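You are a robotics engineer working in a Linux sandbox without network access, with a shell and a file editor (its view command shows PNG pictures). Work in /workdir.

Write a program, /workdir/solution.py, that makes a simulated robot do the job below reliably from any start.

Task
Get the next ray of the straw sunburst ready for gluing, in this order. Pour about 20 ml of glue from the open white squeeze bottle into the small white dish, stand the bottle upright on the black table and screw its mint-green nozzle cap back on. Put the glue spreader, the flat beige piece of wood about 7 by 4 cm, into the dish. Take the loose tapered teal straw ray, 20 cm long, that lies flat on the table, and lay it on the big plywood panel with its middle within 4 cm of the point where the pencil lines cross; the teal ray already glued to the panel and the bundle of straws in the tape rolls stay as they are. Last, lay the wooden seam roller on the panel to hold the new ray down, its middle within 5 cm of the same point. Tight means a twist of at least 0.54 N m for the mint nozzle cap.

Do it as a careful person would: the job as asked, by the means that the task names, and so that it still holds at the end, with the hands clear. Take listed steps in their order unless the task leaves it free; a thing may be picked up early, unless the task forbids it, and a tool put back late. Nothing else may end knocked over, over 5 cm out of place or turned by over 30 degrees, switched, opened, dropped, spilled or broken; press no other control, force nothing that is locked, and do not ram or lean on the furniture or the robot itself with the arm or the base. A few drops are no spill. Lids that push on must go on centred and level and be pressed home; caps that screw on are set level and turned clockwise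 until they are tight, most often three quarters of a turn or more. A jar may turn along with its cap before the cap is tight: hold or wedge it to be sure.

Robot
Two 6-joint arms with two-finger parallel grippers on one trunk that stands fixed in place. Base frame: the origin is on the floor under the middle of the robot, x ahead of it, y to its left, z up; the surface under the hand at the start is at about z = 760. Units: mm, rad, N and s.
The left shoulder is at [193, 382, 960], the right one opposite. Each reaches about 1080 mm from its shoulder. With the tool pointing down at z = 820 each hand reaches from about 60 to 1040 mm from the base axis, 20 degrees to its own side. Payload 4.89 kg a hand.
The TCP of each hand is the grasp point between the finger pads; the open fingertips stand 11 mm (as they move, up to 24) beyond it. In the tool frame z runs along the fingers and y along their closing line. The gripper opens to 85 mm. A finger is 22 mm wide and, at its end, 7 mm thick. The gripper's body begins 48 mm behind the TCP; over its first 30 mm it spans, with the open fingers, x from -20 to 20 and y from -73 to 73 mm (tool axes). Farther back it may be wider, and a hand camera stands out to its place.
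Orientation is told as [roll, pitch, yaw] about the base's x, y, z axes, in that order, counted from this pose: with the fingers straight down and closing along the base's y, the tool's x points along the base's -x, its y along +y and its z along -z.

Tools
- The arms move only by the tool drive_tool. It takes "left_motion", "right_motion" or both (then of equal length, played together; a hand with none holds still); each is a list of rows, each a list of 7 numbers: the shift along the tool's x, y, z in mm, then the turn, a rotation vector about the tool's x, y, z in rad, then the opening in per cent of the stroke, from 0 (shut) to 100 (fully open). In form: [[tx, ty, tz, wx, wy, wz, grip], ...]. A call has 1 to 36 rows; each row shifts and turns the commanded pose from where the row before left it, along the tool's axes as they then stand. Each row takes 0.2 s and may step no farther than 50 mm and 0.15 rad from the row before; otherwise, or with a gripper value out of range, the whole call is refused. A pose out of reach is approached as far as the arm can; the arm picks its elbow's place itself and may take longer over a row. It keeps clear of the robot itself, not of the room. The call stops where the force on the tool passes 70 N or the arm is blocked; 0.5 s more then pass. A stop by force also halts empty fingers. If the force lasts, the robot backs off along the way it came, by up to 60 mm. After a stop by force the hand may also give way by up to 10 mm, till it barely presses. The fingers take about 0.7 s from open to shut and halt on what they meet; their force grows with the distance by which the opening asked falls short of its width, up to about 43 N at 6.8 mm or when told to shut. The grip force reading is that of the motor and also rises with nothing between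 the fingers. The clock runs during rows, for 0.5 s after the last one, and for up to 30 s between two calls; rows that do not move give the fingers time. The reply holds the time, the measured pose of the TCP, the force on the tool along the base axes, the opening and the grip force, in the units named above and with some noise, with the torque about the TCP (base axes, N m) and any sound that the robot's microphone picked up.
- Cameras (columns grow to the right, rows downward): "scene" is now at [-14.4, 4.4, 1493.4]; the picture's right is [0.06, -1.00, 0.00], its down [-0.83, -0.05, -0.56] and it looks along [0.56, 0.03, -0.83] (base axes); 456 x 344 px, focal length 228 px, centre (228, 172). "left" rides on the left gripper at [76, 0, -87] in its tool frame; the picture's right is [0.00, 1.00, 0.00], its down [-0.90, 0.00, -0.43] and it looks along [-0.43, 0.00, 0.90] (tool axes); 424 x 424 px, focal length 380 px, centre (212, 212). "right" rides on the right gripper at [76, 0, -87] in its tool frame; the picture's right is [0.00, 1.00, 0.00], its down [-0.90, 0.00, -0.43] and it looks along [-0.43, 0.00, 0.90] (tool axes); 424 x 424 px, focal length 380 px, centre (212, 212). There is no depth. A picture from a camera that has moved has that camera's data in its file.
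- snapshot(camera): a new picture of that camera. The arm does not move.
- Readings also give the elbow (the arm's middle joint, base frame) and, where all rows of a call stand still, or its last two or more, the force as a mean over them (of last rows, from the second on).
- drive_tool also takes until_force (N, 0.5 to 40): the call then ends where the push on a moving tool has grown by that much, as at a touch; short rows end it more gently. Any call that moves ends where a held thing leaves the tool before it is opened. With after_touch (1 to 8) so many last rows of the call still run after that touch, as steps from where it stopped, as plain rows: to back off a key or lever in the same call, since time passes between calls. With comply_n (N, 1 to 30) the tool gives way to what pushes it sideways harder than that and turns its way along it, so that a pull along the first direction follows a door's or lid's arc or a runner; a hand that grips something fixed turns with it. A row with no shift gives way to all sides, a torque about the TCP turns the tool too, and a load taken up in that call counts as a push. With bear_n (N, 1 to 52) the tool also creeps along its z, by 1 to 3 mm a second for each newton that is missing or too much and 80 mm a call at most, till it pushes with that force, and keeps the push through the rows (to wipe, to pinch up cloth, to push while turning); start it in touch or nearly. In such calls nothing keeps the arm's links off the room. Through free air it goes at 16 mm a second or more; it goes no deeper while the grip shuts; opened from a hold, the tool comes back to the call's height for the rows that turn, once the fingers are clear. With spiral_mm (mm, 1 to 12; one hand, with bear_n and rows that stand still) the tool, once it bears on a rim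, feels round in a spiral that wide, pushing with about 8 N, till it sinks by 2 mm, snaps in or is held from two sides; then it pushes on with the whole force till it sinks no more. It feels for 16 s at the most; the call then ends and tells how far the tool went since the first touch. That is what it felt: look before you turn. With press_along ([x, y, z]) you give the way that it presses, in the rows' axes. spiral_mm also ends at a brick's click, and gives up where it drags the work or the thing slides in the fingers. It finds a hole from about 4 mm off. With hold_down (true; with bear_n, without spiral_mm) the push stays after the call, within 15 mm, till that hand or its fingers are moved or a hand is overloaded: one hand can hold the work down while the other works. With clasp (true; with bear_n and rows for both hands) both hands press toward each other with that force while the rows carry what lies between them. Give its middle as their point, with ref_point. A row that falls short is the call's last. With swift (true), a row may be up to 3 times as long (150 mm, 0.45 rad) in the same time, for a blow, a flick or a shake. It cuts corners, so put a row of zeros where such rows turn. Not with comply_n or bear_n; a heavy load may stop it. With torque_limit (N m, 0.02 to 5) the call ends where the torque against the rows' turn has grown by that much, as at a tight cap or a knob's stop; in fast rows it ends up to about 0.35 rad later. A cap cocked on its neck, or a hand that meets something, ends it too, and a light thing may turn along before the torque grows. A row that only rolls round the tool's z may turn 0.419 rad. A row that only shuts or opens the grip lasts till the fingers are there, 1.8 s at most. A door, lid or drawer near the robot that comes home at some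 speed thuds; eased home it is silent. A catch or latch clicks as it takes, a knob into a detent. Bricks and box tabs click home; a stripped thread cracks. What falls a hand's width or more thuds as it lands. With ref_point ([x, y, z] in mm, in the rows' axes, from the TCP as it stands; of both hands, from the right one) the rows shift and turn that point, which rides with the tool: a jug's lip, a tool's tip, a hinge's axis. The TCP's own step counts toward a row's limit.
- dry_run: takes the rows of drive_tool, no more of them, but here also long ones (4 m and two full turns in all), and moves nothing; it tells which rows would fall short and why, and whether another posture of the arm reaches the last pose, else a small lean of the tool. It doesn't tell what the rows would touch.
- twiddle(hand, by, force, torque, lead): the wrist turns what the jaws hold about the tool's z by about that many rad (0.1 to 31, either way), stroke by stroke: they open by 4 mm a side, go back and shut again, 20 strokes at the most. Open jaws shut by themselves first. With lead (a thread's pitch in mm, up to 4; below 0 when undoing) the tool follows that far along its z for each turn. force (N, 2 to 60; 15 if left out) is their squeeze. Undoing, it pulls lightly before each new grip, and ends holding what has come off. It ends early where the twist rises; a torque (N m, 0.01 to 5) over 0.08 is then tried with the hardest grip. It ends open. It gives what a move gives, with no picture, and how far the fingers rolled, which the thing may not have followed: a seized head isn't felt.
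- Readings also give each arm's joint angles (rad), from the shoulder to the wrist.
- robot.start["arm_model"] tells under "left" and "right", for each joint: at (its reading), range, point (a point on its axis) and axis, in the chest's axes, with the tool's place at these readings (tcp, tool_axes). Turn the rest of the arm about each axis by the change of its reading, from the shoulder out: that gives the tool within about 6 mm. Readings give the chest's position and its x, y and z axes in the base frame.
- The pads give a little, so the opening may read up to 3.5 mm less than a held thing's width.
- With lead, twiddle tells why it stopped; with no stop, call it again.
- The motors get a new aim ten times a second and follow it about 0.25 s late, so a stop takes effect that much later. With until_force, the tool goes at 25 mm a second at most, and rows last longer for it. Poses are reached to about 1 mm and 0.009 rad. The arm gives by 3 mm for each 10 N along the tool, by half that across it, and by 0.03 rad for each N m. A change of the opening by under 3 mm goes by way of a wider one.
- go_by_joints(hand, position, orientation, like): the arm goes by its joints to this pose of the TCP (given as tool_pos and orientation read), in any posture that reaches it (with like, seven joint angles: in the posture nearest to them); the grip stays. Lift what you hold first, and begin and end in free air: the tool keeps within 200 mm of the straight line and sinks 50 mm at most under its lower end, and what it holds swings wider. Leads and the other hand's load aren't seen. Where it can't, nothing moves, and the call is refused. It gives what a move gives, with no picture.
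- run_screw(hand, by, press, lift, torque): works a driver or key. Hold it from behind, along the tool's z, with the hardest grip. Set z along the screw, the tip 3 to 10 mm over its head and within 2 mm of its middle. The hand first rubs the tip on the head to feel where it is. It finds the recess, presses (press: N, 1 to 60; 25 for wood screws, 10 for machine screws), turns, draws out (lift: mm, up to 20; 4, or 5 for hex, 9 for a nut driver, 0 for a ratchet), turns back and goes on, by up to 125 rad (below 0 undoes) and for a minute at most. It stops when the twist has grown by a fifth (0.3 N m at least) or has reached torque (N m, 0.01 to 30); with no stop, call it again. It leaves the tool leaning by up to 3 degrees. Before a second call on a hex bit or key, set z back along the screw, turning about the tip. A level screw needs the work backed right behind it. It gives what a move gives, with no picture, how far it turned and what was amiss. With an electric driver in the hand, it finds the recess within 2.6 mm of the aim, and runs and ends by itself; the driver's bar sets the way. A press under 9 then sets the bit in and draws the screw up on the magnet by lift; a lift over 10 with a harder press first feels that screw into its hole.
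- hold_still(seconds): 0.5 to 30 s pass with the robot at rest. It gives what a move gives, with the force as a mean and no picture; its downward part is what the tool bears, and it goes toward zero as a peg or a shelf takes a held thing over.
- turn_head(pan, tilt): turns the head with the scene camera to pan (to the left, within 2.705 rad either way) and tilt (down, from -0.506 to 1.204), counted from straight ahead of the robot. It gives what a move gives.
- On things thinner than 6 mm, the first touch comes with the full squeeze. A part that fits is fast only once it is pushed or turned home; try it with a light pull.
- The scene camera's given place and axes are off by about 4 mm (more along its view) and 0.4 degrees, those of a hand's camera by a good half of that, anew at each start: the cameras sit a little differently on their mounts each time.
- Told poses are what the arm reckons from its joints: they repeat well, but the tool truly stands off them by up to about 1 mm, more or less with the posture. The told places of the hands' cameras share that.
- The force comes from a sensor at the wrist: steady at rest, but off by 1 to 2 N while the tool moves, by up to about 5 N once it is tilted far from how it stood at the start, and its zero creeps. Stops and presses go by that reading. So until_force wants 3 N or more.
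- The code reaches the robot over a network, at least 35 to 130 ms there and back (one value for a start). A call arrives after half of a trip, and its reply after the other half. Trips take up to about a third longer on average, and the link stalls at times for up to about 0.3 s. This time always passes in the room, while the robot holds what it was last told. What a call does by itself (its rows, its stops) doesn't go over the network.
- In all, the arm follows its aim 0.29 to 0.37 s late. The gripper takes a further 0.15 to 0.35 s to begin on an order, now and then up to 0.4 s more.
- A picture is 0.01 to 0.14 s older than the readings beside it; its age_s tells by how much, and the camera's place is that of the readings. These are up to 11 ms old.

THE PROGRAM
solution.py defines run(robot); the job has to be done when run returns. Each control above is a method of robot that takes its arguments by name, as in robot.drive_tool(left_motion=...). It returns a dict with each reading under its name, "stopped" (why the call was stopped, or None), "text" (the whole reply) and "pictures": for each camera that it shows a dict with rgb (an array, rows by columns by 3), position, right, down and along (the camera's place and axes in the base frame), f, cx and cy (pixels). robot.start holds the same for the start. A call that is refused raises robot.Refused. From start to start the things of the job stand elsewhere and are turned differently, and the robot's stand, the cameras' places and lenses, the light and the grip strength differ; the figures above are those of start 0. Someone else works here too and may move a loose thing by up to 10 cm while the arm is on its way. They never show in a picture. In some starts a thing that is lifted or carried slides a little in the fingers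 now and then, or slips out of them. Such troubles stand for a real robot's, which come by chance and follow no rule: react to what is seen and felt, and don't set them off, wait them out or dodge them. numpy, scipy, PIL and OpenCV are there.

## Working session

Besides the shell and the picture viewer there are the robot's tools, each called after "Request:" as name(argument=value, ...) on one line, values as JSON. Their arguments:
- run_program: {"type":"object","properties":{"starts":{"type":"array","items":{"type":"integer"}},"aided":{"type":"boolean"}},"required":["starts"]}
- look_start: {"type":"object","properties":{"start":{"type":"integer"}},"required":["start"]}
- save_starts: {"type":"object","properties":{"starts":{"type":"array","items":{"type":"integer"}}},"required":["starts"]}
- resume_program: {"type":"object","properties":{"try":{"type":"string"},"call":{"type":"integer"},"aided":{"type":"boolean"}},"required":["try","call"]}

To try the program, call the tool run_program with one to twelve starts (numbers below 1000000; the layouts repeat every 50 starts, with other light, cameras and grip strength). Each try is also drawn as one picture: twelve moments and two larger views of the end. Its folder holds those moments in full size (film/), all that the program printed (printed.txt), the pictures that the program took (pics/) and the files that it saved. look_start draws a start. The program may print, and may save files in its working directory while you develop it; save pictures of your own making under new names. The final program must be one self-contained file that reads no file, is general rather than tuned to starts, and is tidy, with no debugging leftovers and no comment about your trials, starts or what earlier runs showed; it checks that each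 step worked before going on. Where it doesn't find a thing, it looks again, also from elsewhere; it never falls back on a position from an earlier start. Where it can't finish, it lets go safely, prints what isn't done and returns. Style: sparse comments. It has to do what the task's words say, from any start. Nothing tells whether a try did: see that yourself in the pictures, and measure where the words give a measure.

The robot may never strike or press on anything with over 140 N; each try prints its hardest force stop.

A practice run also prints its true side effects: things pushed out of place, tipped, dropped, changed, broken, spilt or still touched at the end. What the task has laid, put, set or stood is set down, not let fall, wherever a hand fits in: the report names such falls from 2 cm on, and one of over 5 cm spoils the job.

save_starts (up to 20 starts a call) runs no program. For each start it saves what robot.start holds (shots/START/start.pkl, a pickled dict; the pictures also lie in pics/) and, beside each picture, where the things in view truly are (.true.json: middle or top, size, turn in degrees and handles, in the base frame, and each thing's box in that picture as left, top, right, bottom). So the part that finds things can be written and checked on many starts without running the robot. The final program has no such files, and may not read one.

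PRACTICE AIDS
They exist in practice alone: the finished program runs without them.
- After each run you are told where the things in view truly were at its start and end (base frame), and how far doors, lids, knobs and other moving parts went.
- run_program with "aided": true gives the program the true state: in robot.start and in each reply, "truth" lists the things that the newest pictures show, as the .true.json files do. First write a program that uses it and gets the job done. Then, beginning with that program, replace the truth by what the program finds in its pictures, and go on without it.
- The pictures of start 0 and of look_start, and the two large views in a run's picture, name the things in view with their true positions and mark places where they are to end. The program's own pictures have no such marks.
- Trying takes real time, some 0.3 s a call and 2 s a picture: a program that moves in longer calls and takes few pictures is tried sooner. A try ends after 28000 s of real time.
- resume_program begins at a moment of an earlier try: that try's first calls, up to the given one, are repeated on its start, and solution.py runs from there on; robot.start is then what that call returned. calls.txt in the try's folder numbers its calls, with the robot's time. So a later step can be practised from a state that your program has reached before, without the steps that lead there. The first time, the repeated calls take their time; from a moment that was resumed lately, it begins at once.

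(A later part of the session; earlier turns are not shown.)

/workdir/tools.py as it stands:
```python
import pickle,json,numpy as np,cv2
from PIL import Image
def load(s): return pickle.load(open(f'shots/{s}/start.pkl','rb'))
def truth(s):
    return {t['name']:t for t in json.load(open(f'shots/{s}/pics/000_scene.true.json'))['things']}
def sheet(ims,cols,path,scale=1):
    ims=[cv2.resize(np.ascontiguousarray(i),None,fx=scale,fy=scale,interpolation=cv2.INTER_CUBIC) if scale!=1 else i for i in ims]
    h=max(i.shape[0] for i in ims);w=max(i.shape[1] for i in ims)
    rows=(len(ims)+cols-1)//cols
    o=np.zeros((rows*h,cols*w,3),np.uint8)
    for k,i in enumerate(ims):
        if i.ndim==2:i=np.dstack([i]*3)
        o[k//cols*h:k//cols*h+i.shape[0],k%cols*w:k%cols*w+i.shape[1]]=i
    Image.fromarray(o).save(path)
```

View /workdir/tmp/a.png

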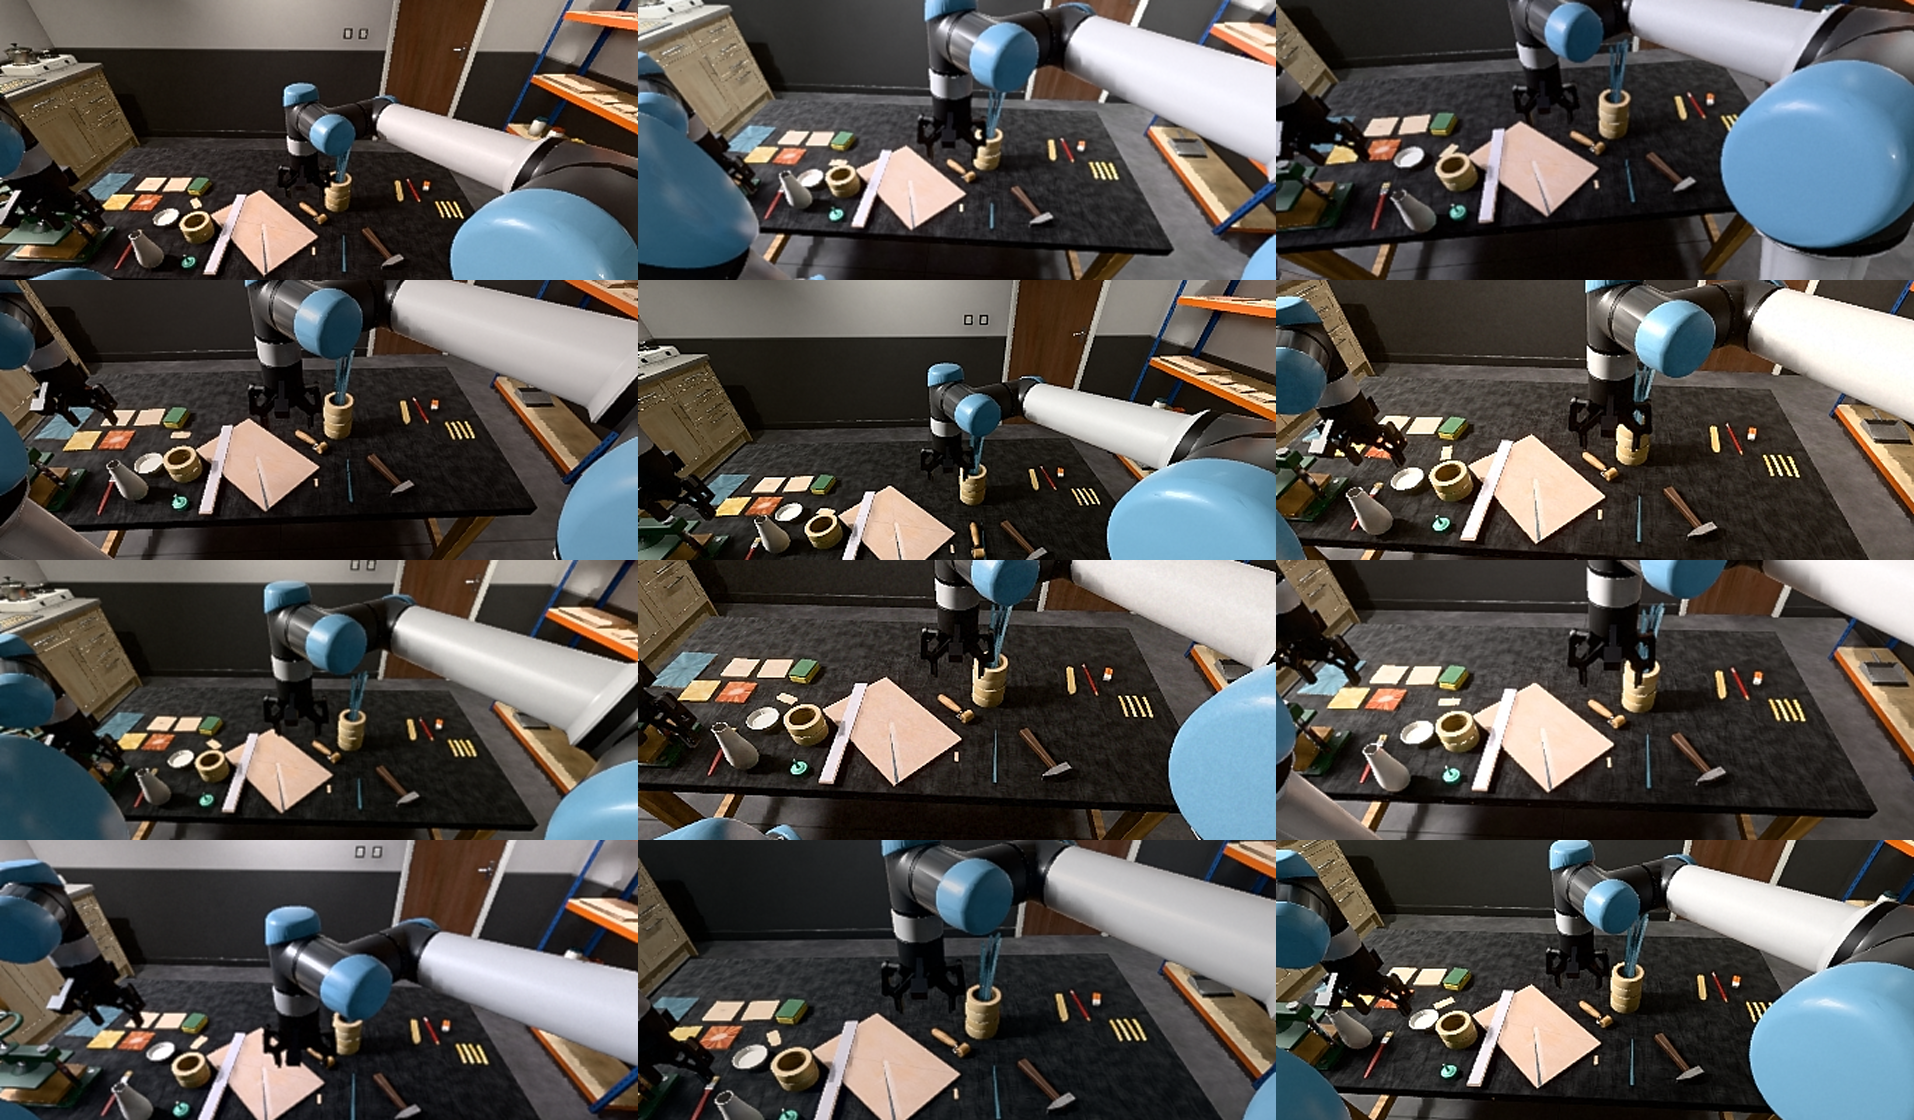

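```bash
cd /workdir; python3 -c "
from tools import *
import glob
allr={}
for s in range(50):
    T={}
    for c in ('scene','left','right'):
        for t in json.load(open(f'shots/{s}/pics/000_{c}.true.json'))['things']:
            T[(t['name'],tuple(t.get('centre',t.get('top'))))]=t
    off=np.array(truth(s)['black work table']['top'])-[760,250,760]
    for (n,c),t in T.items():
        allr.setdefault(n,[]).append((s,tuple(int(v) for v in (np.array(c)-off)),t.get('yaw'),t.get('size'),t.get('foot_top_z')))
for n,v in allr.items():
    print(n,len(v))
    seen=set()
    for r in v:
        if r[1] not in seen:
            seen.add(r[1]); 
            if n not in('white glue bottle','white glue dish','veneer glue spreader') : print('   ',r)
    if n in('white glue bottle','white glue dish','veneer glue spreader'): print(sorted(r[1][:2] for r in v))
for s in range(50):
  for t in json.load(open(f'shots/{s}/pics/000_scene.true.json'))['things']:
    if t['name'] in ('press hand wheel','long teal straw','straw sliver'): print(s,t)
"
```

```text
white glue bottle 50
[(480, 622), (484, 548), (484, 557), (486, 566), (487, 615), (488, 548), (491, 594), (491, 625), (491, 637), (492, 613), (494, 582), (498, 614), (500, 586), (500, 644), (508, 643), (509, 631), (514, 574), (518, 564), (518, 602), (520, 606), (521, 609), (521, 643), (522, 629), (523, 615), (524, 595), (528, 609), (531, 623), (532, 562), (534, 632), (535, 546), (535, 617), (537, 547), (537, 602), (540, 614), (545, 623), (551, 649), (552, 639), (559, 617), (561, 625), (564, 620), (568, 623), (569, 645), (573, 632), (594, 616), (597, 616), (600, 640), (609, 624), (609, 645), (615, 805), (620, 641)]
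white glue dish 50
[(659, 620), (660, 635), (663, 629), (667, 639), (675, 627), (677, 628), (677, 635), (678, 620), (688, 643), (690, 633), (694, 617), (706, 641), (709, 629), (720, 650), (720, 650), (720, 650), (720, 650), (720, 650), (720, 650), (720, 650), (720, 650), (720, 650), (720, 650), (720, 650), (720, 650), (720, 650), (737, 649), (737, 659), (741, 633), (747, 645), (748, 669), (750, 665), (754, 655), (754, 678), (756, 652), (756, 684), (757, 677), (764, 646), (765, 657), (766, 668), (771, 644), (780, 637), (781, 649), (786, 651), (787, 664), (788, 672), (793, 646), (793, 675), (801, 658), (801, 662)]
black work table 50
    (0, (760, 250, 760), 90.0, [1800.0, 580.0], None)
veneer glue spreader 50
[(773, 536), (773, 537), (775, 530), (782, 539), (785, 548), (790, 532), (796, 557), (800, 575), (803, 530), (807, 621), (810, 530), (810, 530), (810, 530), (810, 530), (810, 530), (810, 530), (814, 632), (815, 584), (815, 610), (816, 569), (819, 557), (819, 582), (820, 539), (820, 593), (821, 550), (821, 624), (824, 530), (825, 584), (826, 544), (829, 608), (832, 629), (833, 544), (833, 596), (833, 597), (834, 580), (835, 563), (835, 599), (835, 617), (836, 606), (837, 633), (839, 535), (840, 626), (844, 552), (848, 564), (851, 573), (858, 612), (877, 513), (894, 525), (961, 516), (986, 502)]
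cut teal ray 50
    (0, (600, -80, 760), None, None, None)
pencilled plywood panel 50
    (0, (699, 249, 765), 135.0, [250.0, 402.0, 9.0], [760.0, 769.0])
wooden seam roller 50
    (0, (780, 59, 773), 135.0, [38.0, 137.0, 26.0], [759.0, 788.0])
    (5, (619, -46, 773), 93.0, [38.0, 137.0, 26.0], [759.0, 788.0])
    (19, (570, -36, 773), -94.0, [38.0, 137.0, 26.0], [759.0, 788.0])
    (21, (1000, 134, 773), -152.0, [38.0, 137.0, 26.0], [759.0, 788.0])
    (22, (986, 99, 773), 19.0, [38.0, 137.0, 26.0], [759.0, 788.0])
    (25, (795, -185, 773), 73.0, [38.0, 137.0, 26.0], [759.0, 788.0])
    (31, (652, -34, 773), -85.0, [38.0, 137.0, 26.0], [759.0, 788.0])
    (34, (622, -39, 773), -98.0, [38.0, 137.0, 26.0], [759.0, 788.0])
    (38, (976, 144, 773), 2.0, [38.0, 137.0, 26.0], [759.0, 788.0])
    (41, (1013, 130, 773), 48.0, [38.0, 137.0, 26.0], [759.0, 788.0])
    (46, (584, -29, 773), -97.0, [38.0, 137.0, 26.0], [759.0, 788.0])
veneer slip 50
    (0, (584, 34, 760), 92.0, [9.0, 32.0, 1.0], [760.0, 761.0])
press platen 8
    (0, (585, 985, 858), None, None, None)
seam roller wheel 34
    (0, (738, 8, 775), None, None, None)
    (5, (553, -56, 775), None, None, None)
    (19, (637, -34, 775), None, None, None)
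    (25, (730, -171, 775), None, None, None)
    (31, (718, -22, 775), None, None, None)
    (46, (650, -31, 775), None, None, None)
small hammer 5
    (0, (604, -205, 771), 28.0, [187.0, 86.0, 24.0], [757.0, 784.0])
masking tape roll 117
    (1, (850, -60, 886), 70.0, [105.0, 105.0, 36.0], [868.0, 904.0])
    (1, (851, -58, 850), -30.0, [105.0, 105.0, 36.0], [832.0, 868.0])
    (1, (849, -62, 814), -130.0, [105.0, 105.0, 36.0], [796.0, 832.0])
    (2, (656, 490, 814), -70.0, [105.0, 105.0, 36.0], [796.0, 832.0])
    (2, (656, 489, 778), 160.0, [105.0, 105.0, 36.0], [760.0, 796.0])
mint nozzle cap 46
    (1, (510, 470, 786), 90.0, [42.0, 42.0, 52.0], [760.0, 812.0])
long teal straw 33
    (1, (875, -82, 889), None, None, None)
    (1, (884, -63, 892), None, None, None)
    (1, (891, -75, 896), None, None, None)
    (5, (877, -50, 884), None, None, None)
    (5, (878, -83, 892), None, None, None)
red glue brush 35
    (2, (570, 725, 764), 6.0, [181.0, 21.0, 8.0], [760.0, 768.0])
straw sliver 50
    (3, (654, 489, 787), None, None, None)
    (3, (675, 496, 761), None, None, None)
white straightedge 22
    (3, (672, 380, 773), 90.0, [40.0, 418.0, 8.0], [769.0, 777.0])
press hand wheel 6
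    (7, (591, 985, 1016), None, None, None)
1 {'name': 'long teal straw', 'centre': [875.0, -82.0, 889.0], 'corners': [[814.0, -70.0, 761.0], [949.0, -109.0, 1008.0], [952.0, -101.0, 1008.0], [817.0, -62.0, 760.0]], 'top_z': 1008.0, 'own_corners': [[814.0, -70.0, 761.0], [949.0, -109.0, 1008.0], [952.0, -101.0, 1008.0], [817.0, -62.0, 760.0]], 'lies_open': 0.91, 'box': [244, 136, 250, 161]}
1 {'name': 'long teal straw', 'centre': [884.0, -63.0, 892.0], 'corners': [[814.0, -51.0, 760.0], [972.0, -87.0, 1011.0], [974.0, -79.0, 1011.0], [816.0, -43.0, 760.0]], 'top_z': 1011.0, 'own_corners': [[814.0, -51.0, 760.0], [972.0, -87.0, 1011.0], [974.0, -79.0, 1011.0], [816.0, -43.0, 760.0]], 'lies_open': 0.93, 'box': [241, 140, 245, 161]}
1 {'name': 'long teal straw', 'centre': [891.0, -75.0, 896.0], 'corners': [[813.0, -60.0, 760.0], [997.0, -107.0, 1009.0], [1000.0, -99.0, 1009.0], [815.0, -52.0, 760.0]], 'top_z': 1009.0, 'own_corners': [[813.0, -60.0, 760.0], [997.0, -107.0, 1009.0], [1000.0, -99.0, 1009.0], [815.0, -52.0, 760.0]], 'lies_open': 1.0, 'box': [242, 138, 248, 161]}
3 {'name': 'straw sliver', 'centre': [654.0, 389.0, 787.0], 'corners': [[632.0, 418.0, 817.0], [674.0, 356.0, 760.0], [677.0, 358.0, 760.0], [635.0, 420.0, 817.0]], 'top_z': 817.0, 'own_corners': [[674.0, 356.0, 760.0], [632.0, 418.0, 817.0], [635.0, 420.0, 817.0], [677.0, 358.0, 760.0]], 'lies_open': 1.0}
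3 {'name': 'straw sliver', 'centre': [675.0, 396.0, 761.0], 'corners': [[664.0, 418.0, 760.0], [681.0, 372.0, 760.0], [687.0, 374.0, 760.0], [669.0, 420.0, 760.0]], 'top_z': 762.0, 'own_corners': [[687.0, 374.0, 760.0], [669.0, 420.0, 760.0], [664.0, 418.0, 760.0], [681.0, 372.0, 760.0]], 'lies_open': 1.0}
4 {'name': 'straw sliver', 'centre': [654.0, 439.0, 787.0], 'corners': [[632.0, 468.0, 817.0], [674.0, 406.0, 760.0], [677.0, 408.0, 760.0], [635.0, 470.0, 817.0]], 'top_z': 817.0, 'own_corners': [[674.0, 406.0, 760.0], [632.0, 468.0, 817.0], [635.0, 470.0, 817.0], [677.0, 408.0, 760.0]], 'lies_open': 1.0}
4 {'name': 'straw sliver', 'centre': [675.0, 446.0, 761.0], 'corners': [[664.0, 468.0, 760.0], [681.0, 422.0, 760.0], [687.0, 424.0, 760.0], [669.0, 470.0, 760.0]], 'top_z': 762.0, 'own_corners': [[687.0, 424.0, 760.0], [669.0, 470.0, 760.0], [664.0, 468.0, 760.0], [681.0, 422.0, 760.0]], 'lies_open': 1.0}
5 {'name': 'long teal straw', 'centre': [827.0, -100.0, 884.0], 'corners': [[773.0, -92.0, 760.0], [894.0, -117.0, 1001.0], [894.0, -109.0, 1001.0], [773.0, -84.0, 761.0]], 'top_z': 1001.0, 'own_corners': [[773.0, -92.0, 760.0], [894.0, -117.0, 1001.0], [894.0, -109.0, 1001.0], [773.0, -84.0, 761.0]], 'lies_open': 0.82}
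5 {'name': 'long teal straw', 'centre': [834.0, -113.0, 892.0], 'corners': [[764.0, -101.0, 760.0], [922.0, -137.0, 1011.0], [924.0, -129.0, 1011.0], [766.0, -93.0, 760.0]], 'top_z': 1011.0, 'own_corners': [[764.0, -101.0, 760.0], [922.0, -137.0, 1011.0], [924.0, -129.0, 1011.0], [766.0, -93.0, 760.0]], 'lies_open': 0.93, 'box': [238, 142, 242, 170]}
5 {'name': 'long teal straw', 'centre': [825.0, -132.0, 889.0], 'corners': [[764.0, -120.0, 761.0], [899.0, -159.0, 1008.0], [902.0, -151.0, 1008.0], [767.0, -112.0, 760.0]], 'top_z': 1008.0, 'own_corners': [[764.0, -120.0, 761.0], [899.0, -159.0, 1008.0], [902.0, -151.0, 1008.0], [767.0, -112.0, 760.0]], 'lies_open': 0.91, 'box': [241, 142, 247, 170]}
5 {'name': 'long teal straw', 'centre': [828.0, -133.0, 892.0], 'corners': [[764.0, -121.0, 761.0], [905.0, -161.0, 1013.0], [908.0, -153.0, 1012.0], [767.0, -113.0, 760.0]], 'top_z': 1013.0, 'own_corners': [[764.0, -121.0, 761.0], [905.0, -161.0, 1013.0], [908.0, -153.0, 1012.0], [767.0, -113.0, 760.0]], 'lies_open': 0.88}
5 {'name': 'long teal straw', 'centre': [841.0, -125.0, 896.0], 'corners': [[763.0, -110.0, 760.0], [947.0, -157.0, 1009.0], [950.0, -149.0, 1009.0], [765.0, -102.0, 760.0]], 'top_z': 1009.0, 'own_corners': [[763.0, -110.0, 760.0], [947.0, -157.0, 1009.0], [950.0, -149.0, 1009.0], [765.0, -102.0, 760.0]], 'lies_open': 1.0, 'box': [240, 142, 245, 170]}
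6 {'name': 'straw sliver', 'centre': [654.0, 489.0, 787.0], 'corners': [[632.0, 518.0, 817.0], [674.0, 456.0, 760.0], [677.0, 458.0, 760.0], [635.0, 520.0, 817.0]], 'top_z': 817.0, 'own_corners': [[674.0, 456.0, 760.0], [632.0, 518.0, 817.0], [635.0, 520.0, 817.0], [677.0, 458.0, 760.0]], 'lies_open': 1.0}
6 {'name': 'straw sliver', 'centre': [675.0, 496.0, 761.0], 'corners': [[664.0, 518.0, 760.0], [681.0, 472.0, 760.0], [687.0, 474.0, 760.0], [669.0, 520.0, 760.0]], 'top_z': 762.0, 'own_corners': [[687.0, 474.0, 760.0], [669.0, 520.0, 760.0], [664.0, 518.0, 760.0], [681.0, 472.0, 760.0]], 'lies_open': 1.0}
7 {'name': 'press hand wheel', 'centre': [591.0, 935.0, 1016.0], 'moves': 'turns', 'axis': [0.0, 0.0, -1.0], 'pivot': [585.0, 935.0, 1022.0], 'now': 0.0, 'shut_open': [0.0, 2088.0], 'box': [0, 149, 33, 161]}
8 {'name': 'long teal straw', 'centre': [877.0, -50.0, 884.0], 'corners': [[823.0, -42.0, 760.0], [944.0, -67.0, 1001.0], [944.0, -59.0, 1001.0], [823.0, -34.0, 761.0]], 'top_z': 1001.0, 'own_corners': [[823.0, -42.0, 760.0], [944.0, -67.0, 1001.0], [944.0, -59.0, 1001.0], [823.0, -34.0, 761.0]], 'lies_open': 0.82}
8 {'name': 'long teal straw', 'centre': [875.0, -82.0, 889.0], 'corners': [[814.0, -70.0, 761.0], [949.0, -109.0, 1008.0], [952.0, -101.0, 1008.0], [817.0, -62.0, 760.0]], 'top_z': 1008.0, 'own_corners': [[814.0, -70.0, 761.0], [949.0, -109.0, 1008.0], [952.0, -101.0, 1008.0], [817.0, -62.0, 760.0]], 'lies_open': 0.91, 'box': [254, 68, 265, 108]}
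8 {'name': 'long teal straw', 'centre': [884.0, -63.0, 892.0], 'corners': [[814.0, -51.0, 760.0], [972.0, -87.0, 1011.0], [974.0, -79.0, 1011.0], [816.0, -43.0, 760.0]], 'top_z': 1011.0, 'own_corners': [[814.0, -51.0, 760.0], [972.0, -87.0, 1011.0], [974.0, -79.0, 1011.0], [816.0, -43.0, 760.0]], 'lies_open': 0.93, 'box': [250, 64, 260, 108]}
8 {'name': 'long teal straw', 'centre': [891.0, -75.0, 896.0], 'corners': [[813.0, -60.0, 760.0], [997.0, -107.0, 1009.0], [1000.0, -99.0, 1009.0], [815.0, -52.0, 760.0]], 'top_z': 1009.0, 'own_corners': [[813.0, -60.0, 760.0], [997.0, -107.0, 1009.0], [1000.0, -99.0, 1009.0], [815.0, -52.0, 760.0]], 'lies_open': 1.0, 'box': [252, 63, 264, 108]}
9 {'name': 'straw sliver', 'centre': [654.0, 439.0, 787.0], 'corners': [[632.0, 468.0, 817.0], [674.0, 406.0, 760.0], [677.0, 408.0, 760.0], [635.0, 470.0, 817.0]], 'top_z': 817.0, 'own_corners': [[674.0, 406.0, 760.0], [632.0, 468.0, 817.0], [635.0, 470.0, 817.0], [677.0, 408.0, 760.0]], 'lies_open': 1.0}
9 {'name': 'straw sliver', 'centre': [675.0, 446.0, 761.0], 'corners': [[664.0, 468.0, 760.0], [681.0, 422.0, 760.0], [687.0, 424.0, 760.0], [669.0, 470.0, 760.0]], 'top_z': 762.0, 'own_corners': [[687.0, 424.0, 760.0], [669.0, 470.0, 760.0], [664.0, 468.0, 760.0], [681.0, 422.0, 760.0]], 'lies_open': 1.0}
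10 {'name': 'straw sliver', 'centre': [604.0, 489.0, 787.0], 'corners': [[582.0, 518.0, 817.0], [624.0, 456.0, 760.0], [627.0, 458.0, 760.0], [585.0, 520.0, 817.0]], 'top_z': 817.0, 'own_corners': [[624.0, 456.0, 760.0], [582.0, 518.0, 817.0], [585.0, 520.0, 817.0], [627.0, 458.0, 760.0]], 'lies_open': 1.0}
10 {'name': 'straw sliver', 'centre': [625.0, 496.0, 761.0], 'corners': [[614.0, 518.0, 760.0], [631.0, 472.0, 760.0], [637.0, 474.0, 760.0], [619.0, 520.0, 760.0]], 'top_z': 762.0, 'own_corners': [[637.0, 474.0, 760.0], [619.0, 520.0, 760.0], [614.0, 518.0, 760.0], [631.0, 472.0, 760.0]], 'lies_open': 1.0}
11 {'name': 'straw sliver', 'centre': [625.0, 446.0, 761.0], 'corners': [[614.0, 468.0, 760.0], [631.0, 422.0, 760.0], [637.0, 424.0, 760.0], [619.0, 470.0, 760.0]], 'top_z': 762.0, 'own_corners': [[637.0, 424.0, 760.0], [619.0, 470.0, 760.0], [614.0, 468.0, 760.0], [631.0, 422.0, 760.0]], 'lies_open': 1.0}
12 {'name': 'straw sliver', 'centre': [604.0, 489.0, 787.0], 'corners': [[582.0, 518.0, 817.0], [624.0, 456.0, 760.0], [627.0, 458.0, 760.0], [585.0, 520.0, 817.0]], 'top_z': 817.0, 'own_corners': [[624.0, 456.0, 760.0], [582.0, 518.0, 817.0], [585.0, 520.0, 817.0], [627.0, 458.0, 760.0]], 'lies_open': 1.0}
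12 {'name': 'long teal straw', 'centre': [827.0, -50.0, 884.0], 'corners': [[773.0, -42.0, 760.0], [894.0, -67.0, 1001.0], [894.0, -59.0, 1001.0], [773.0, -34.0, 761.0]], 'top_z': 1001.0, 'own_corners': [[773.0, -42.0, 760.0], [894.0, -67.0, 1001.0], [894.0, -59.0, 1001.0], [773.0, -34.0, 761.0]], 'lies_open': 0.82, 'box': [248, 94, 254, 129]}
14 {'name': 'straw sliver', 'centre': [654.0, 439.0, 787.0], 'corners': [[632.0, 468.0, 817.0], [674.0, 406.0, 760.0], [677.0, 408.0, 760.0], [635.0, 470.0, 817.0]], 'top_z': 817.0, 'own_corners': [[674.0, 406.0, 760.0], [632.0, 468.0, 817.0], [635.0, 470.0, 817.0], [677.0, 408.0, 760.0]], 'lies_open': 1.0}
14 {'name': 'straw sliver', 'centre': [675.0, 446.0, 761.0], 'corners': [[664.0, 468.0, 760.0], [681.0, 422.0, 760.0], [687.0, 424.0, 760.0], [669.0, 470.0, 760.0]], 'top_z': 762.0, 'own_corners': [[687.0, 424.0, 760.0], [669.0, 470.0, 760.0], [664.0, 468.0, 760.0], [681.0, 422.0, 760.0]], 'lies_open': 1.0}
16 {'name': 'straw sliver', 'centre': [654.0, 389.0, 787.0], 'corners': [[632.0, 418.0, 817.0], [674.0, 356.0, 760.0], [677.0, 358.0, 760.0], [635.0, 420.0, 817.0]], 'top_z': 817.0, 'own_corners': [[674.0, 356.0, 760.0], [632.0, 418.0, 817.0], [635.0, 420.0, 817.0], [677.0, 358.0, 760.0]], 'lies_open': 1.0}
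16 {'name': 'straw sliver', 'centre': [675.0, 396.0, 761.0], 'corners': [[664.0, 418.0, 760.0], [681.0, 372.0, 760.0], [687.0, 374.0, 760.0], [669.0, 420.0, 760.0]], 'top_z': 762.0, 'own_corners': [[687.0, 374.0, 760.0], [669.0, 420.0, 760.0], [664.0, 418.0, 760.0], [681.0, 372.0, 760.0]], 'lies_open': 1.0}
19 {'name': 'press hand wheel', 'centre': [591.0, 885.0, 1016.0], 'moves': 'turns', 'axis': [0.0, 0.0, -1.0], 'pivot': [585.0, 885.0, 1022.0], 'now': 0.0, 'shut_open': [0.0, 2088.0], 'box': [0, 153, 20, 206]}
20 {'name': 'long teal straw', 'centre': [827.0, -50.0, 884.0], 'corners': [[773.0, -42.0, 760.0], [894.0, -67.0, 1001.0], [894.0, -59.0, 1001.0], [773.0, -34.0, 761.0]], 'top_z': 1001.0, 'own_corners': [[773.0, -42.0, 760.0], [894.0, -67.0, 1001.0], [894.0, -59.0, 1001.0], [773.0, -34.0, 761.0]], 'lies_open': 0.82, 'box': [254, 58, 263, 94]}
20 {'name': 'long teal straw', 'centre': [825.0, -82.0, 889.0], 'corners': [[764.0, -70.0, 761.0], [899.0, -109.0, 1008.0], [902.0, -101.0, 1008.0], [767.0, -62.0, 760.0]], 'top_z': 1008.0, 'own_corners': [[764.0, -70.0, 761.0], [899.0, -109.0, 1008.0], [902.0, -101.0, 1008.0], [767.0, -62.0, 760.0]], 'lies_open': 0.91, 'box': [260, 57, 272, 95]}
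21 {'name': 'straw sliver', 'centre': [654.0, 389.0, 787.0], 'corners': [[632.0, 418.0, 817.0], [674.0, 356.0, 760.0], [677.0, 358.0, 760.0], [635.0, 420.0, 817.0]], 'top_z': 817.0, 'own_corners': [[674.0, 356.0, 760.0], [632.0, 418.0, 817.0], [635.0, 420.0, 817.0], [677.0, 358.0, 760.0]], 'lies_open': 1.0}
< truncated lines 95-103 >
..., 396.0, 761.0], 'corners': [[714.0, 418.0, 760.0], [731.0, 372.0, 760.0], [737.0, 374.0, 760.0], [719.0, 420.0, 760.0]], 'top_z': 762.0, 'own_corners': [[737.0, 374.0, 760.0], [719.0, 420.0, 760.0], [714.0, 418.0, 760.0], [731.0, 372.0, 760.0]], 'lies_open': 1.0}
27 {'name': 'long teal straw', 'centre': [827.0, -50.0, 884.0], 'corners': [[773.0, -42.0, 760.0], [894.0, -67.0, 1001.0], [894.0, -59.0, 1001.0], [773.0, -34.0, 761.0]], 'top_z': 1001.0, 'own_corners': [[773.0, -42.0, 760.0], [894.0, -67.0, 1001.0], [894.0, -59.0, 1001.0], [773.0, -34.0, 761.0]], 'lies_open': 0.82, 'box': [247, 91, 254, 126]}
27 {'name': 'long teal straw', 'centre': [834.0, -63.0, 892.0], 'corners': [[764.0, -51.0, 760.0], [922.0, -87.0, 1011.0], [924.0, -79.0, 1011.0], [766.0, -43.0, 760.0]], 'top_z': 1011.0, 'own_corners': [[764.0, -51.0, 760.0], [922.0, -87.0, 1011.0], [924.0, -79.0, 1011.0], [766.0, -43.0, 760.0]], 'lies_open': 0.93, 'box': [249, 86, 258, 126]}
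27 {'name': 'long teal straw', 'centre': [825.0, -82.0, 889.0], 'corners': [[764.0, -70.0, 761.0], [899.0, -109.0, 1008.0], [902.0, -101.0, 1008.0], [767.0, -62.0, 760.0]], 'top_z': 1008.0, 'own_corners': [[764.0, -70.0, 761.0], [899.0, -109.0, 1008.0], [902.0, -101.0, 1008.0], [767.0, -62.0, 760.0]], 'lies_open': 0.91, 'box': [253, 89, 263, 126]}
27 {'name': 'long teal straw', 'centre': [828.0, -83.0, 892.0], 'corners': [[764.0, -71.0, 761.0], [905.0, -111.0, 1013.0], [908.0, -103.0, 1012.0], [767.0, -63.0, 760.0]], 'top_z': 1013.0, 'own_corners': [[764.0, -71.0, 761.0], [905.0, -111.0, 1013.0], [908.0, -103.0, 1012.0], [767.0, -63.0, 760.0]], 'lies_open': 0.88}
27 {'name': 'long teal straw', 'centre': [841.0, -75.0, 896.0], 'corners': [[763.0, -60.0, 760.0], [947.0, -107.0, 1009.0], [950.0, -99.0, 1009.0], [765.0, -52.0, 760.0]], 'top_z': 1009.0, 'own_corners': [[763.0, -60.0, 760.0], [947.0, -107.0, 1009.0], [950.0, -99.0, 1009.0], [765.0, -52.0, 760.0]], 'lies_open': 1.0, 'box': [251, 84, 262, 126]}
29 {'name': 'straw sliver', 'centre': [604.0, 439.0, 787.0], 'corners': [[582.0, 468.0, 817.0], [624.0, 406.0, 760.0], [627.0, 408.0, 760.0], [585.0, 470.0, 817.0]], 'top_z': 817.0, 'own_corners': [[624.0, 406.0, 760.0], [582.0, 468.0, 817.0], [585.0, 470.0, 817.0], [627.0, 408.0, 760.0]], 'lies_open': 1.0}
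29 {'name': 'straw sliver', 'centre': [625.0, 446.0, 761.0], 'corners': [[614.0, 468.0, 760.0], [631.0, 422.0, 760.0], [637.0, 424.0, 760.0], [619.0, 470.0, 760.0]], 'top_z': 762.0, 'own_corners': [[637.0, 424.0, 760.0], [619.0, 470.0, 760.0], [614.0, 468.0, 760.0], [631.0, 422.0, 760.0]], 'lies_open': 1.0}
30 {'name': 'long teal straw', 'centre': [827.0, -150.0, 884.0], 'corners': [[773.0, -142.0, 760.0], [894.0, -167.0, 1001.0], [894.0, -159.0, 1001.0], [773.0, -134.0, 761.0]], 'top_z': 1001.0, 'own_corners': [[773.0, -142.0, 760.0], [894.0, -167.0, 1001.0], [894.0, -159.0, 1001.0], [773.0, -134.0, 761.0]], 'lies_open': 0.82, 'box': [248, 57, 254, 98]}
30 {'name': 'long teal straw', 'centre': [834.0, -163.0, 892.0], 'corners': [[764.0, -151.0, 760.0], [922.0, -187.0, 1011.0], [924.0, -179.0, 1011.0], [766.0, -143.0, 760.0]], 'top_z': 1011.0, 'own_corners': [[764.0, -151.0, 760.0], [922.0, -187.0, 1011.0], [924.0, -179.0, 1011.0], [766.0, -143.0, 760.0]], 'lies_open': 0.93, 'box': [250, 51, 258, 98]}
31 {'name': 'straw sliver', 'centre': [604.0, 389.0, 787.0], 'corners': [[582.0, 418.0, 817.0], [624.0, 356.0, 760.0], [627.0, 358.0, 760.0], [585.0, 420.0, 817.0]], 'top_z': 817.0, 'own_corners': [[624.0, 356.0, 760.0], [582.0, 418.0, 817.0], [585.0, 420.0, 817.0], [627.0, 358.0, 760.0]], 'lies_open': 1.0}
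31 {'name': 'straw sliver', 'centre': [625.0, 396.0, 761.0], 'corners': [[614.0, 418.0, 760.0], [631.0, 372.0, 760.0], [637.0, 374.0, 760.0], [619.0, 420.0, 760.0]], 'top_z': 762.0, 'own_corners': [[637.0, 374.0, 760.0], [619.0, 420.0, 760.0], [614.0, 418.0, 760.0], [631.0, 372.0, 760.0]], 'lies_open': 1.0}
34 {'name': 'straw sliver', 'centre': [654.0, 389.0, 787.0], 'corners': [[632.0, 418.0, 817.0], [674.0, 356.0, 760.0], [677.0, 358.0, 760.0], [635.0, 420.0, 817.0]], 'top_z': 817.0, 'own_corners': [[674.0, 356.0, 760.0], [632.0, 418.0, 817.0], [635.0, 420.0, 817.0], [677.0, 358.0, 760.0]], 'lies_open': 1.0}
34 {'name': 'press hand wheel', 'centre': [591.0, 885.0, 1016.0], 'moves': 'turns', 'axis': [0.0, 0.0, -1.0], 'pivot': [585.0, 885.0, 1022.0], 'now': 0.0, 'shut_open': [0.0, 2088.0], 'box': [0, 155, 24, 207]}
34 {'name': 'straw sliver', 'centre': [675.0, 396.0, 761.0], 'corners': [[664.0, 418.0, 760.0], [681.0, 372.0, 760.0], [687.0, 374.0, 760.0], [669.0, 420.0, 760.0]], 'top_z': 762.0, 'own_corners': [[687.0, 374.0, 760.0], [669.0, 420.0, 760.0], [664.0, 418.0, 760.0], [681.0, 372.0, 760.0]], 'lies_open': 1.0}
35 {'name': 'straw sliver', 'centre': [654.0, 439.0, 787.0], 'corners': [[632.0, 468.0, 817.0], [673.0, 406.0, 760.0], [677.0, 409.0, 760.0], [635.0, 471.0, 817.0]], 'top_z': 817.0, 'own_corners': [[673.0, 406.0, 760.0], [632.0, 468.0, 817.0], [635.0, 471.0, 817.0], [677.0, 409.0, 760.0]], 'lies_open': 1.0}
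35 {'name': 'straw sliver', 'centre': [675.0, 446.0, 761.0], 'corners': [[663.0, 468.0, 760.0], [681.0, 422.0, 760.0], [687.0, 424.0, 760.0], [669.0, 471.0, 760.0]], 'top_z': 762.0, 'own_corners': [[687.0, 424.0, 760.0], [669.0, 471.0, 760.0], [663.0, 468.0, 760.0], [681.0, 422.0, 760.0]], 'lies_open': 1.0}
35 {'name': 'press hand wheel', 'centre': [591.0, 935.0, 1016.0], 'moves': 'turns', 'axis': [0.0, 0.0, -1.0], 'pivot': [585.0, 935.0, 1022.0], 'now': 0.0, 'shut_open': [0.0, 2088.0], 'box': [0, 157, 37, 198]}
36 {'name': 'straw sliver', 'centre': [725.0, 446.0, 761.0], 'corners': [[714.0, 468.0, 760.0], [731.0, 422.0, 760.0], [737.0, 424.0, 760.0], [719.0, 470.0, 760.0]], 'top_z': 762.0, 'own_corners': [[737.0, 424.0, 760.0], [719.0, 470.0, 760.0], [714.0, 468.0, 760.0], [731.0, 422.0, 760.0]], 'lies_open': 1.0}
37 {'name': 'long teal straw', 'centre': [877.0, -50.0, 884.0], 'corners': [[823.0, -42.0, 760.0], [944.0, -67.0, 1001.0], [944.0, -59.0, 1001.0], [823.0, -34.0, 761.0]], 'top_z': 1001.0, 'own_corners': [[823.0, -42.0, 760.0], [944.0, -67.0, 1001.0], [944.0, -59.0, 1001.0], [823.0, -34.0, 761.0]], 'lies_open': 0.82}
37 {'name': 'long teal straw', 'centre': [875.0, -82.0, 889.0], 'corners': [[814.0, -70.0, 761.0], [949.0, -109.0, 1008.0], [952.0, -101.0, 1008.0], [817.0, -62.0, 760.0]], 'top_z': 1008.0, 'own_corners': [[814.0, -70.0, 761.0], [949.0, -109.0, 1008.0], [952.0, -101.0, 1008.0], [817.0, -62.0, 760.0]], 'lies_open': 0.91, 'box': [245, 109, 253, 141]}
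37 {'name': 'long teal straw', 'centre': [884.0, -63.0, 892.0], 'corners': [[814.0, -51.0, 760.0], [972.0, -87.0, 1011.0], [974.0, -79.0, 1011.0], [816.0, -43.0, 760.0]], 'top_z': 1011.0, 'own_corners': [[814.0, -51.0, 760.0], [972.0, -87.0, 1011.0], [974.0, -79.0, 1011.0], [816.0, -43.0, 760.0]], 'lies_open': 0.93, 'box': [243, 109, 247, 127]}
37 {'name': 'long teal straw', 'centre': [891.0, -75.0, 896.0], 'corners': [[813.0, -60.0, 760.0], [997.0, -107.0, 1009.0], [1000.0, -99.0, 1009.0], [815.0, -52.0, 760.0]], 'top_z': 1009.0, 'own_corners': [[813.0, -60.0, 760.0], [997.0, -107.0, 1009.0], [1000.0, -99.0, 1009.0], [815.0, -52.0, 760.0]], 'lies_open': 1.0, 'box': [244, 110, 250, 137]}
38 {'name': 'straw sliver', 'centre': [654.0, 489.0, 787.0], 'corners': [[632.0, 518.0, 817.0], [674.0, 456.0, 760.0], [677.0, 458.0, 760.0], [635.0, 520.0, 817.0]], 'top_z': 817.0, 'own_corners': [[674.0, 456.0, 760.0], [632.0, 518.0, 817.0], [635.0, 520.0, 817.0], [677.0, 458.0, 760.0]], 'lies_open': 1.0}
38 {'name': 'straw sliver', 'centre': [675.0, 496.0, 761.0], 'corners': [[664.0, 518.0, 760.0], [681.0, 472.0, 760.0], [687.0, 474.0, 760.0], [669.0, 520.0, 760.0]], 'top_z': 762.0, 'own_corners': [[687.0, 474.0, 760.0], [669.0, 520.0, 760.0], [664.0, 518.0, 760.0], [681.0, 472.0, 760.0]], 'lies_open': 1.0}
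38 {'name': 'long teal straw', 'centre': [877.0, -50.0, 884.0], 'corners': [[823.0, -42.0, 760.0], [944.0, -67.0, 1001.0], [944.0, -59.0, 1001.0], [823.0, -34.0, 761.0]], 'top_z': 1001.0, 'own_corners': [[823.0, -42.0, 760.0], [944.0, -67.0, 1001.0], [944.0, -59.0, 1001.0], [823.0, -34.0, 761.0]], 'lies_open': 0.82, 'box': [242, 110, 247, 142]}
39 {'name': 'straw sliver', 'centre': [704.0, 389.0, 787.0], 'corners': [[682.0, 418.0, 817.0], [724.0, 356.0, 760.0], [727.0, 358.0, 760.0], [685.0, 420.0, 817.0]], 'top_z': 817.0, 'own_corners': [[724.0, 356.0, 760.0], [682.0, 418.0, 817.0], [685.0, 420.0, 817.0], [727.0, 358.0, 760.0]], 'lies_open': 1.0}
39 {'name': 'straw sliver', 'centre': [725.0, 396.0, 761.0], 'corners': [[714.0, 418.0, 760.0], [731.0, 372.0, 760.0], [737.0, 374.0, 760.0], [719.0, 420.0, 760.0]], 'top_z': 762.0, 'own_corners': [[737.0, 374.0, 760.0], [719.0, 420.0, 760.0], [714.0, 418.0, 760.0], [731.0, 372.0, 760.0]], 'lies_open': 1.0}
40 {'name': 'straw sliver', 'centre': [704.0, 389.0, 787.0], 'corners': [[682.0, 418.0, 817.0], [724.0, 356.0, 760.0], [727.0, 358.0, 760.0], [685.0, 420.0, 817.0]], 'top_z': 817.0, 'own_corners': [[724.0, 356.0, 760.0], [682.0, 418.0, 817.0], [685.0, 420.0, 817.0], [727.0, 358.0, 760.0]], 'lies_open': 1.0}
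40 {'name': 'straw sliver', 'centre': [725.0, 396.0, 761.0], 'corners': [[714.0, 418.0, 760.0], [731.0, 372.0, 760.0], [737.0, 374.0, 760.0], [719.0, 420.0, 760.0]], 'top_z': 762.0, 'own_corners': [[737.0, 374.0, 760.0], [719.0, 420.0, 760.0], [714.0, 418.0, 760.0], [731.0, 372.0, 760.0]], 'lies_open': 1.0}
40 {'name': 'press hand wheel', 'centre': [641.0, 885.0, 1016.0], 'moves': 'turns', 'axis': [0.0, 0.0, -1.0], 'pivot': [635.0, 885.0, 1022.0], 'now': 0.0, 'shut_open': [0.0, 2088.0], 'box': [0, 112, 34, 161]}
41 {'name': 'straw sliver', 'centre': [604.0, 489.0, 787.0], 'corners': [[582.0, 518.0, 817.0], [624.0, 456.0, 760.0], [627.0, 458.0, 760.0], [585.0, 520.0, 817.0]], 'top_z': 817.0, 'own_corners': [[624.0, 456.0, 760.0], [582.0, 518.0, 817.0], [585.0, 520.0, 817.0], [627.0, 458.0, 760.0]], 'lies_open': 1.0}
41 {'name': 'long teal straw', 'centre': [827.0, -50.0, 884.0], 'corners': [[773.0, -42.0, 760.0], [894.0, -67.0, 1001.0], [894.0, -59.0, 1001.0], [773.0, -34.0, 761.0]], 'top_z': 1001.0, 'own_corners': [[773.0, -42.0, 760.0], [894.0, -67.0, 1001.0], [894.0, -59.0, 1001.0], [773.0, -34.0, 761.0]], 'lies_open': 0.82}
42 {'name': 'straw sliver', 'centre': [604.0, 489.0, 787.0], 'corners': [[582.0, 518.0, 817.0], [623.0, 456.0, 760.0], [627.0, 459.0, 760.0], [585.0, 521.0, 817.0]], 'top_z': 817.0, 'own_corners': [[623.0, 456.0, 760.0], [582.0, 518.0, 817.0], [585.0, 521.0, 817.0], [627.0, 459.0, 760.0]], 'lies_open': 1.0}
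42 {'name': 'straw sliver', 'centre': [625.0, 496.0, 761.0], 'corners': [[613.0, 518.0, 760.0], [631.0, 472.0, 760.0], [637.0, 474.0, 760.0], [619.0, 521.0, 760.0]], 'top_z': 762.0, 'own_corners': [[637.0, 474.0, 760.0], [619.0, 521.0, 760.0], [613.0, 518.0, 760.0], [631.0, 472.0, 760.0]], 'lies_open': 1.0}
43 {'name': 'straw sliver', 'centre': [654.0, 389.0, 787.0], 'corners': [[632.0, 418.0, 817.0], [674.0, 356.0, 760.0], [677.0, 358.0, 760.0], [635.0, 420.0, 817.0]], 'top_z': 817.0, 'own_corners': [[674.0, 356.0, 760.0], [632.0, 418.0, 817.0], [635.0, 420.0, 817.0], [677.0, 358.0, 760.0]], 'lies_open': 1.0}
44 {'name': 'straw sliver', 'centre': [604.0, 489.0, 787.0], 'corners': [[582.0, 518.0, 817.0], [624.0, 456.0, 760.0], [627.0, 458.0, 760.0], [585.0, 520.0, 817.0]], 'top_z': 817.0, 'own_corners': [[624.0, 456.0, 760.0], [582.0, 518.0, 817.0], [585.0, 520.0, 817.0], [627.0, 458.0, 760.0]], 'lies_open': 1.0}
44 {'name': 'straw sliver', 'centre': [625.0, 496.0, 761.0], 'corners': [[614.0, 518.0, 760.0], [631.0, 472.0, 760.0], [637.0, 474.0, 760.0], [619.0, 520.0, 760.0]], 'top_z': 762.0, 'own_corners': [[637.0, 474.0, 760.0], [619.0, 520.0, 760.0], [614.0, 518.0, 760.0], [631.0, 472.0, 760.0]], 'lies_open': 1.0}
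45 {'name': 'long teal straw', 'centre': [877.0, -100.0, 884.0], 'corners': [[823.0, -92.0, 760.0], [944.0, -117.0, 1001.0], [944.0, -109.0, 1001.0], [823.0, -84.0, 761.0]], 'top_z': 1001.0, 'own_corners': [[823.0, -92.0, 760.0], [944.0, -117.0, 1001.0], [944.0, -109.0, 1001.0], [823.0, -84.0, 761.0]], 'lies_open': 0.82, 'box': [238, 97, 241, 127]}
46 {'name': 'straw sliver', 'centre': [675.0, 446.0, 761.0], 'corners': [[663.0, 468.0, 760.0], [681.0, 422.0, 760.0], [687.0, 424.0, 760.0], [669.0, 471.0, 760.0]], 'top_z': 762.0, 'own_corners': [[687.0, 424.0, 760.0], [669.0, 471.0, 760.0], [663.0, 468.0, 760.0], [681.0, 422.0, 760.0]], 'lies_open': 1.0}
47 {'name': 'long teal straw', 'centre': [827.0, -50.0, 884.0], 'corners': [[773.0, -42.0, 760.0], [894.0, -67.0, 1001.0], [894.0, -59.0, 1001.0], [773.0, -34.0, 761.0]], 'top_z': 1001.0, 'own_corners': [[773.0, -42.0, 760.0], [894.0, -67.0, 1001.0], [894.0, -59.0, 1001.0], [773.0, -34.0, 761.0]], 'lies_open': 0.82, 'box': [242, 67, 248, 102]}
47 {'name': 'long teal straw', 'centre': [834.0, -63.0, 892.0], 'corners': [[764.0, -51.0, 760.0], [922.0, -87.0, 1011.0], [924.0, -79.0, 1011.0], [766.0, -43.0, 760.0]], 'top_z': 1011.0, 'own_corners': [[764.0, -51.0, 760.0], [922.0, -87.0, 1011.0], [924.0, -79.0, 1011.0], [766.0, -43.0, 760.0]], 'lies_open': 0.93, 'box': [244, 65, 252, 102]}
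47 {'name': 'long teal straw', 'centre': [825.0, -82.0, 889.0], 'corners': [[764.0, -70.0, 761.0], [899.0, -109.0, 1008.0], [902.0, -101.0, 1008.0], [767.0, -62.0, 760.0]], 'top_z': 1008.0, 'own_corners': [[764.0, -70.0, 761.0], [899.0, -109.0, 1008.0], [902.0, -101.0, 1008.0], [767.0, -62.0, 760.0]], 'lies_open': 0.91, 'box': [248, 64, 257, 102]}
48 {'name': 'straw sliver', 'centre': [654.0, 439.0, 787.0], 'corners': [[632.0, 468.0, 817.0], [674.0, 406.0, 760.0], [677.0, 408.0, 760.0], [635.0, 470.0, 817.0]], 'top_z': 817.0, 'own_corners': [[674.0, 406.0, 760.0], [632.0, 468.0, 817.0], [635.0, 470.0, 817.0], [677.0, 408.0, 760.0]], 'lies_open': 1.0}
48 {'name': 'straw sliver', 'centre': [675.0, 446.0, 761.0], 'corners': [[664.0, 468.0, 760.0], [681.0, 422.0, 760.0], [687.0, 424.0, 760.0], [669.0, 470.0, 760.0]], 'top_z': 762.0, 'own_corners': [[687.0, 424.0, 760.0], [669.0, 470.0, 760.0], [664.0, 468.0, 760.0], [681.0, 422.0, 760.0]], 'lies_open': 1.0}
49 {'name': 'straw sliver', 'centre': [604.0, 389.0, 787.0], 'corners': [[582.0, 418.0, 817.0], [624.0, 356.0, 760.0], [627.0, 358.0, 760.0], [585.0, 420.0, 817.0]], 'top_z': 817.0, 'own_corners': [[624.0, 356.0, 760.0], [582.0, 418.0, 817.0], [585.0, 420.0, 817.0], [627.0, 358.0, 760.0]], 'lies_open': 1.0}
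49 {'name': 'straw sliver', 'centre': [625.0, 396.0, 761.0], 'corners': [[614.0, 418.0, 760.0], [631.0, 372.0, 760.0], [637.0, 374.0, 760.0], [619.0, 420.0, 760.0]], 'top_z': 762.0, 'own_corners': [[637.0, 374.0, 760.0], [619.0, 420.0, 760.0], [614.0, 418.0, 760.0], [631.0, 372.0, 760.0]], 'lies_open': 1.0}
```

```bash
cd /workdir
cat > base.py <<'E'
import numpy as np
import cv2
from scipy.spatial.transform import Rotation as Rot

DOWN = np.diag([-1.0, 1.0, -1.0])
Z = np.array([0.0, 0.0, 1.0])
def V(*a): return np.array(a, float)
def unit(v): return np.asarray(v, float) / np.linalg.norm(v)
def turn(axis, a): return Rot.from_rotvec(unit(axis) * a).as_matrix()
def rotvec(R): return Rot.from_matrix(R).as_rotvec()
def rpy_of(R): return Rot.from_matrix(R @ DOWN).as_euler('xyz')
def tool(yaw, lean=0.0):
    """lean>0 swings the fingers from straight down toward the heading yaw; camera on the rear/under side"""
    return turn(Z, yaw) @ turn([0, 1, 0], -lean) @ DOWN

class Bot:
    def __init__(s, robot):
        s.r = robot; s.last = robot.start
        s.grip = {h: min(100., s.last[h + '_opening'] / .85) for h in ('left', 'right')}
    def pose(s, h):
        return V(*s.last[h + '_tool_pos']), Rot.from_euler('xyz', s.last[h + '_orientation']).as_matrix() @ DOWN
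    def call(s, name, **k):
        r = getattr(s.r, name)(**k)
        if 'left_tool_pos' in r: s.last = r
        if r.get('stopped'): print('STOP', name, r['stopped'])
        return r
    def rows(s, h, way, step=40., ang=.12, grip=None):
        p, R = s.pose(h); out = []
        if grip is not None: s.grip[h] = grip
        for p1, R1 in way:
            p1 = V(*p1); R1 = R if R1 is None else R1
            w = rotvec(R.T @ R1)
            n = max(1, int(np.ceil(max(np.linalg.norm(p1 - p) / step, np.linalg.norm(w) / ang))))
            d = (p1 - p) / n; dR = Rot.from_rotvec(w / n).as_matrix()
            for i in range(n):
                out.append([*map(float, R.T @ d), *map(float, w / n), float(s.grip[h])]); R = R @ dR
            p = p1
        return out
    def go(s, h, way, step=40., ang=.12, grip=None, **k):
        rows = s.rows(h, way, step, ang, grip)
        for i in range(0, len(rows), 36):
            r = s.call('drive_tool', **{h + '_motion': rows[i:i + 36]}, **k)
            if r['stopped']: break
        return r
    def set_grip(s, h, g, n=1):
        s.grip[h] = g
        return s.call('drive_tool', **{h + '_motion': [[0, 0, 0, 0, 0, 0, float(g)]] * n})
    def snap(s, c):
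        return s.call('snapshot', camera=c)['pictures'][c]
    def show(s, h, tag=''):
        l = s.last
        print(tag, 't', l['time'], *[l[h + '_' + k] for k in ('tool_pos', 'orientation', 'wrist_force', 'torque', 'opening', 'grip_force')])
def cam_pose(target, dist, yaw, lean):
    R = tool(yaw, lean)
    al = R @ V(-.43, 0, .903)
    return V(*target) - dist * al - R @ V(76, 0, -87), R
E
cat > e1.py <<'E'
def run(robot):
    b = Bot(robot)
    r = b.go('left', [((450, 600, 1100), tool(0))])
    print(r['text']); print({k: v for k, v in r.items() if k not in ('text', 'pictures', 'truth')}); print(r.get('pictures', {}).keys())
    r = b.call('snapshot', camera='left'); print(r['text'], r.keys())
    r = b.call('hold_still', seconds=2); print(r['text'])
    print(robot.dry_run(left_motion=[[-900, 0, 0, 0, 0, 0, 100]]))
    for tgt, d, yaw, lean in [((491, 637, 906), 200, 0, -.44), ((491, 637, 833), 300, 1.57, .5), ((510, 470, 790), 200, 1.57, .5), ((510, 470, 790), 200, 0, -.44), ((720, 650, 770), 230, 0, -.44), ((835, 563, 762), 220, 0, -.44), ((700, 250, 769), 250, 0, -.44)]:
        p, R = cam_pose(tgt, d, yaw, lean)
        c = b.pose('left')[0]
        if tgt[1] == 250: b.go('right', [((450, -200, 1100), tool(0))])
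        b.go('left', [((c[0], c[1], max(c[2], 1000)), None), ((p[0], p[1], max(p[2], 1000)), R), (p, R)]); b.show('left', str(p.round()))
        b.snap('left')
    b.go('left', [((600, 450, 1100), tool(0))])
    for tgt, d, yaw, lean in [((600, -80, 760), 280, 0, -.44), ((530, -80, 760), 140, 0, 0), ((770, 50, 770), 260, 0, 0)]:
        p, R = cam_pose(tgt, d, yaw, lean)
        c = b.pose('right')[0]
        b.go('right', [((c[0], c[1], max(c[2], 1000)), None), ((p[0], p[1], max(p[2], 1000)), R), (p, R)]); b.show('right', str(p.round()))
        b.snap('right')
    b.snap('scene')
E
cat base.py e1.py > solution.py
```

```text
(no output)
```

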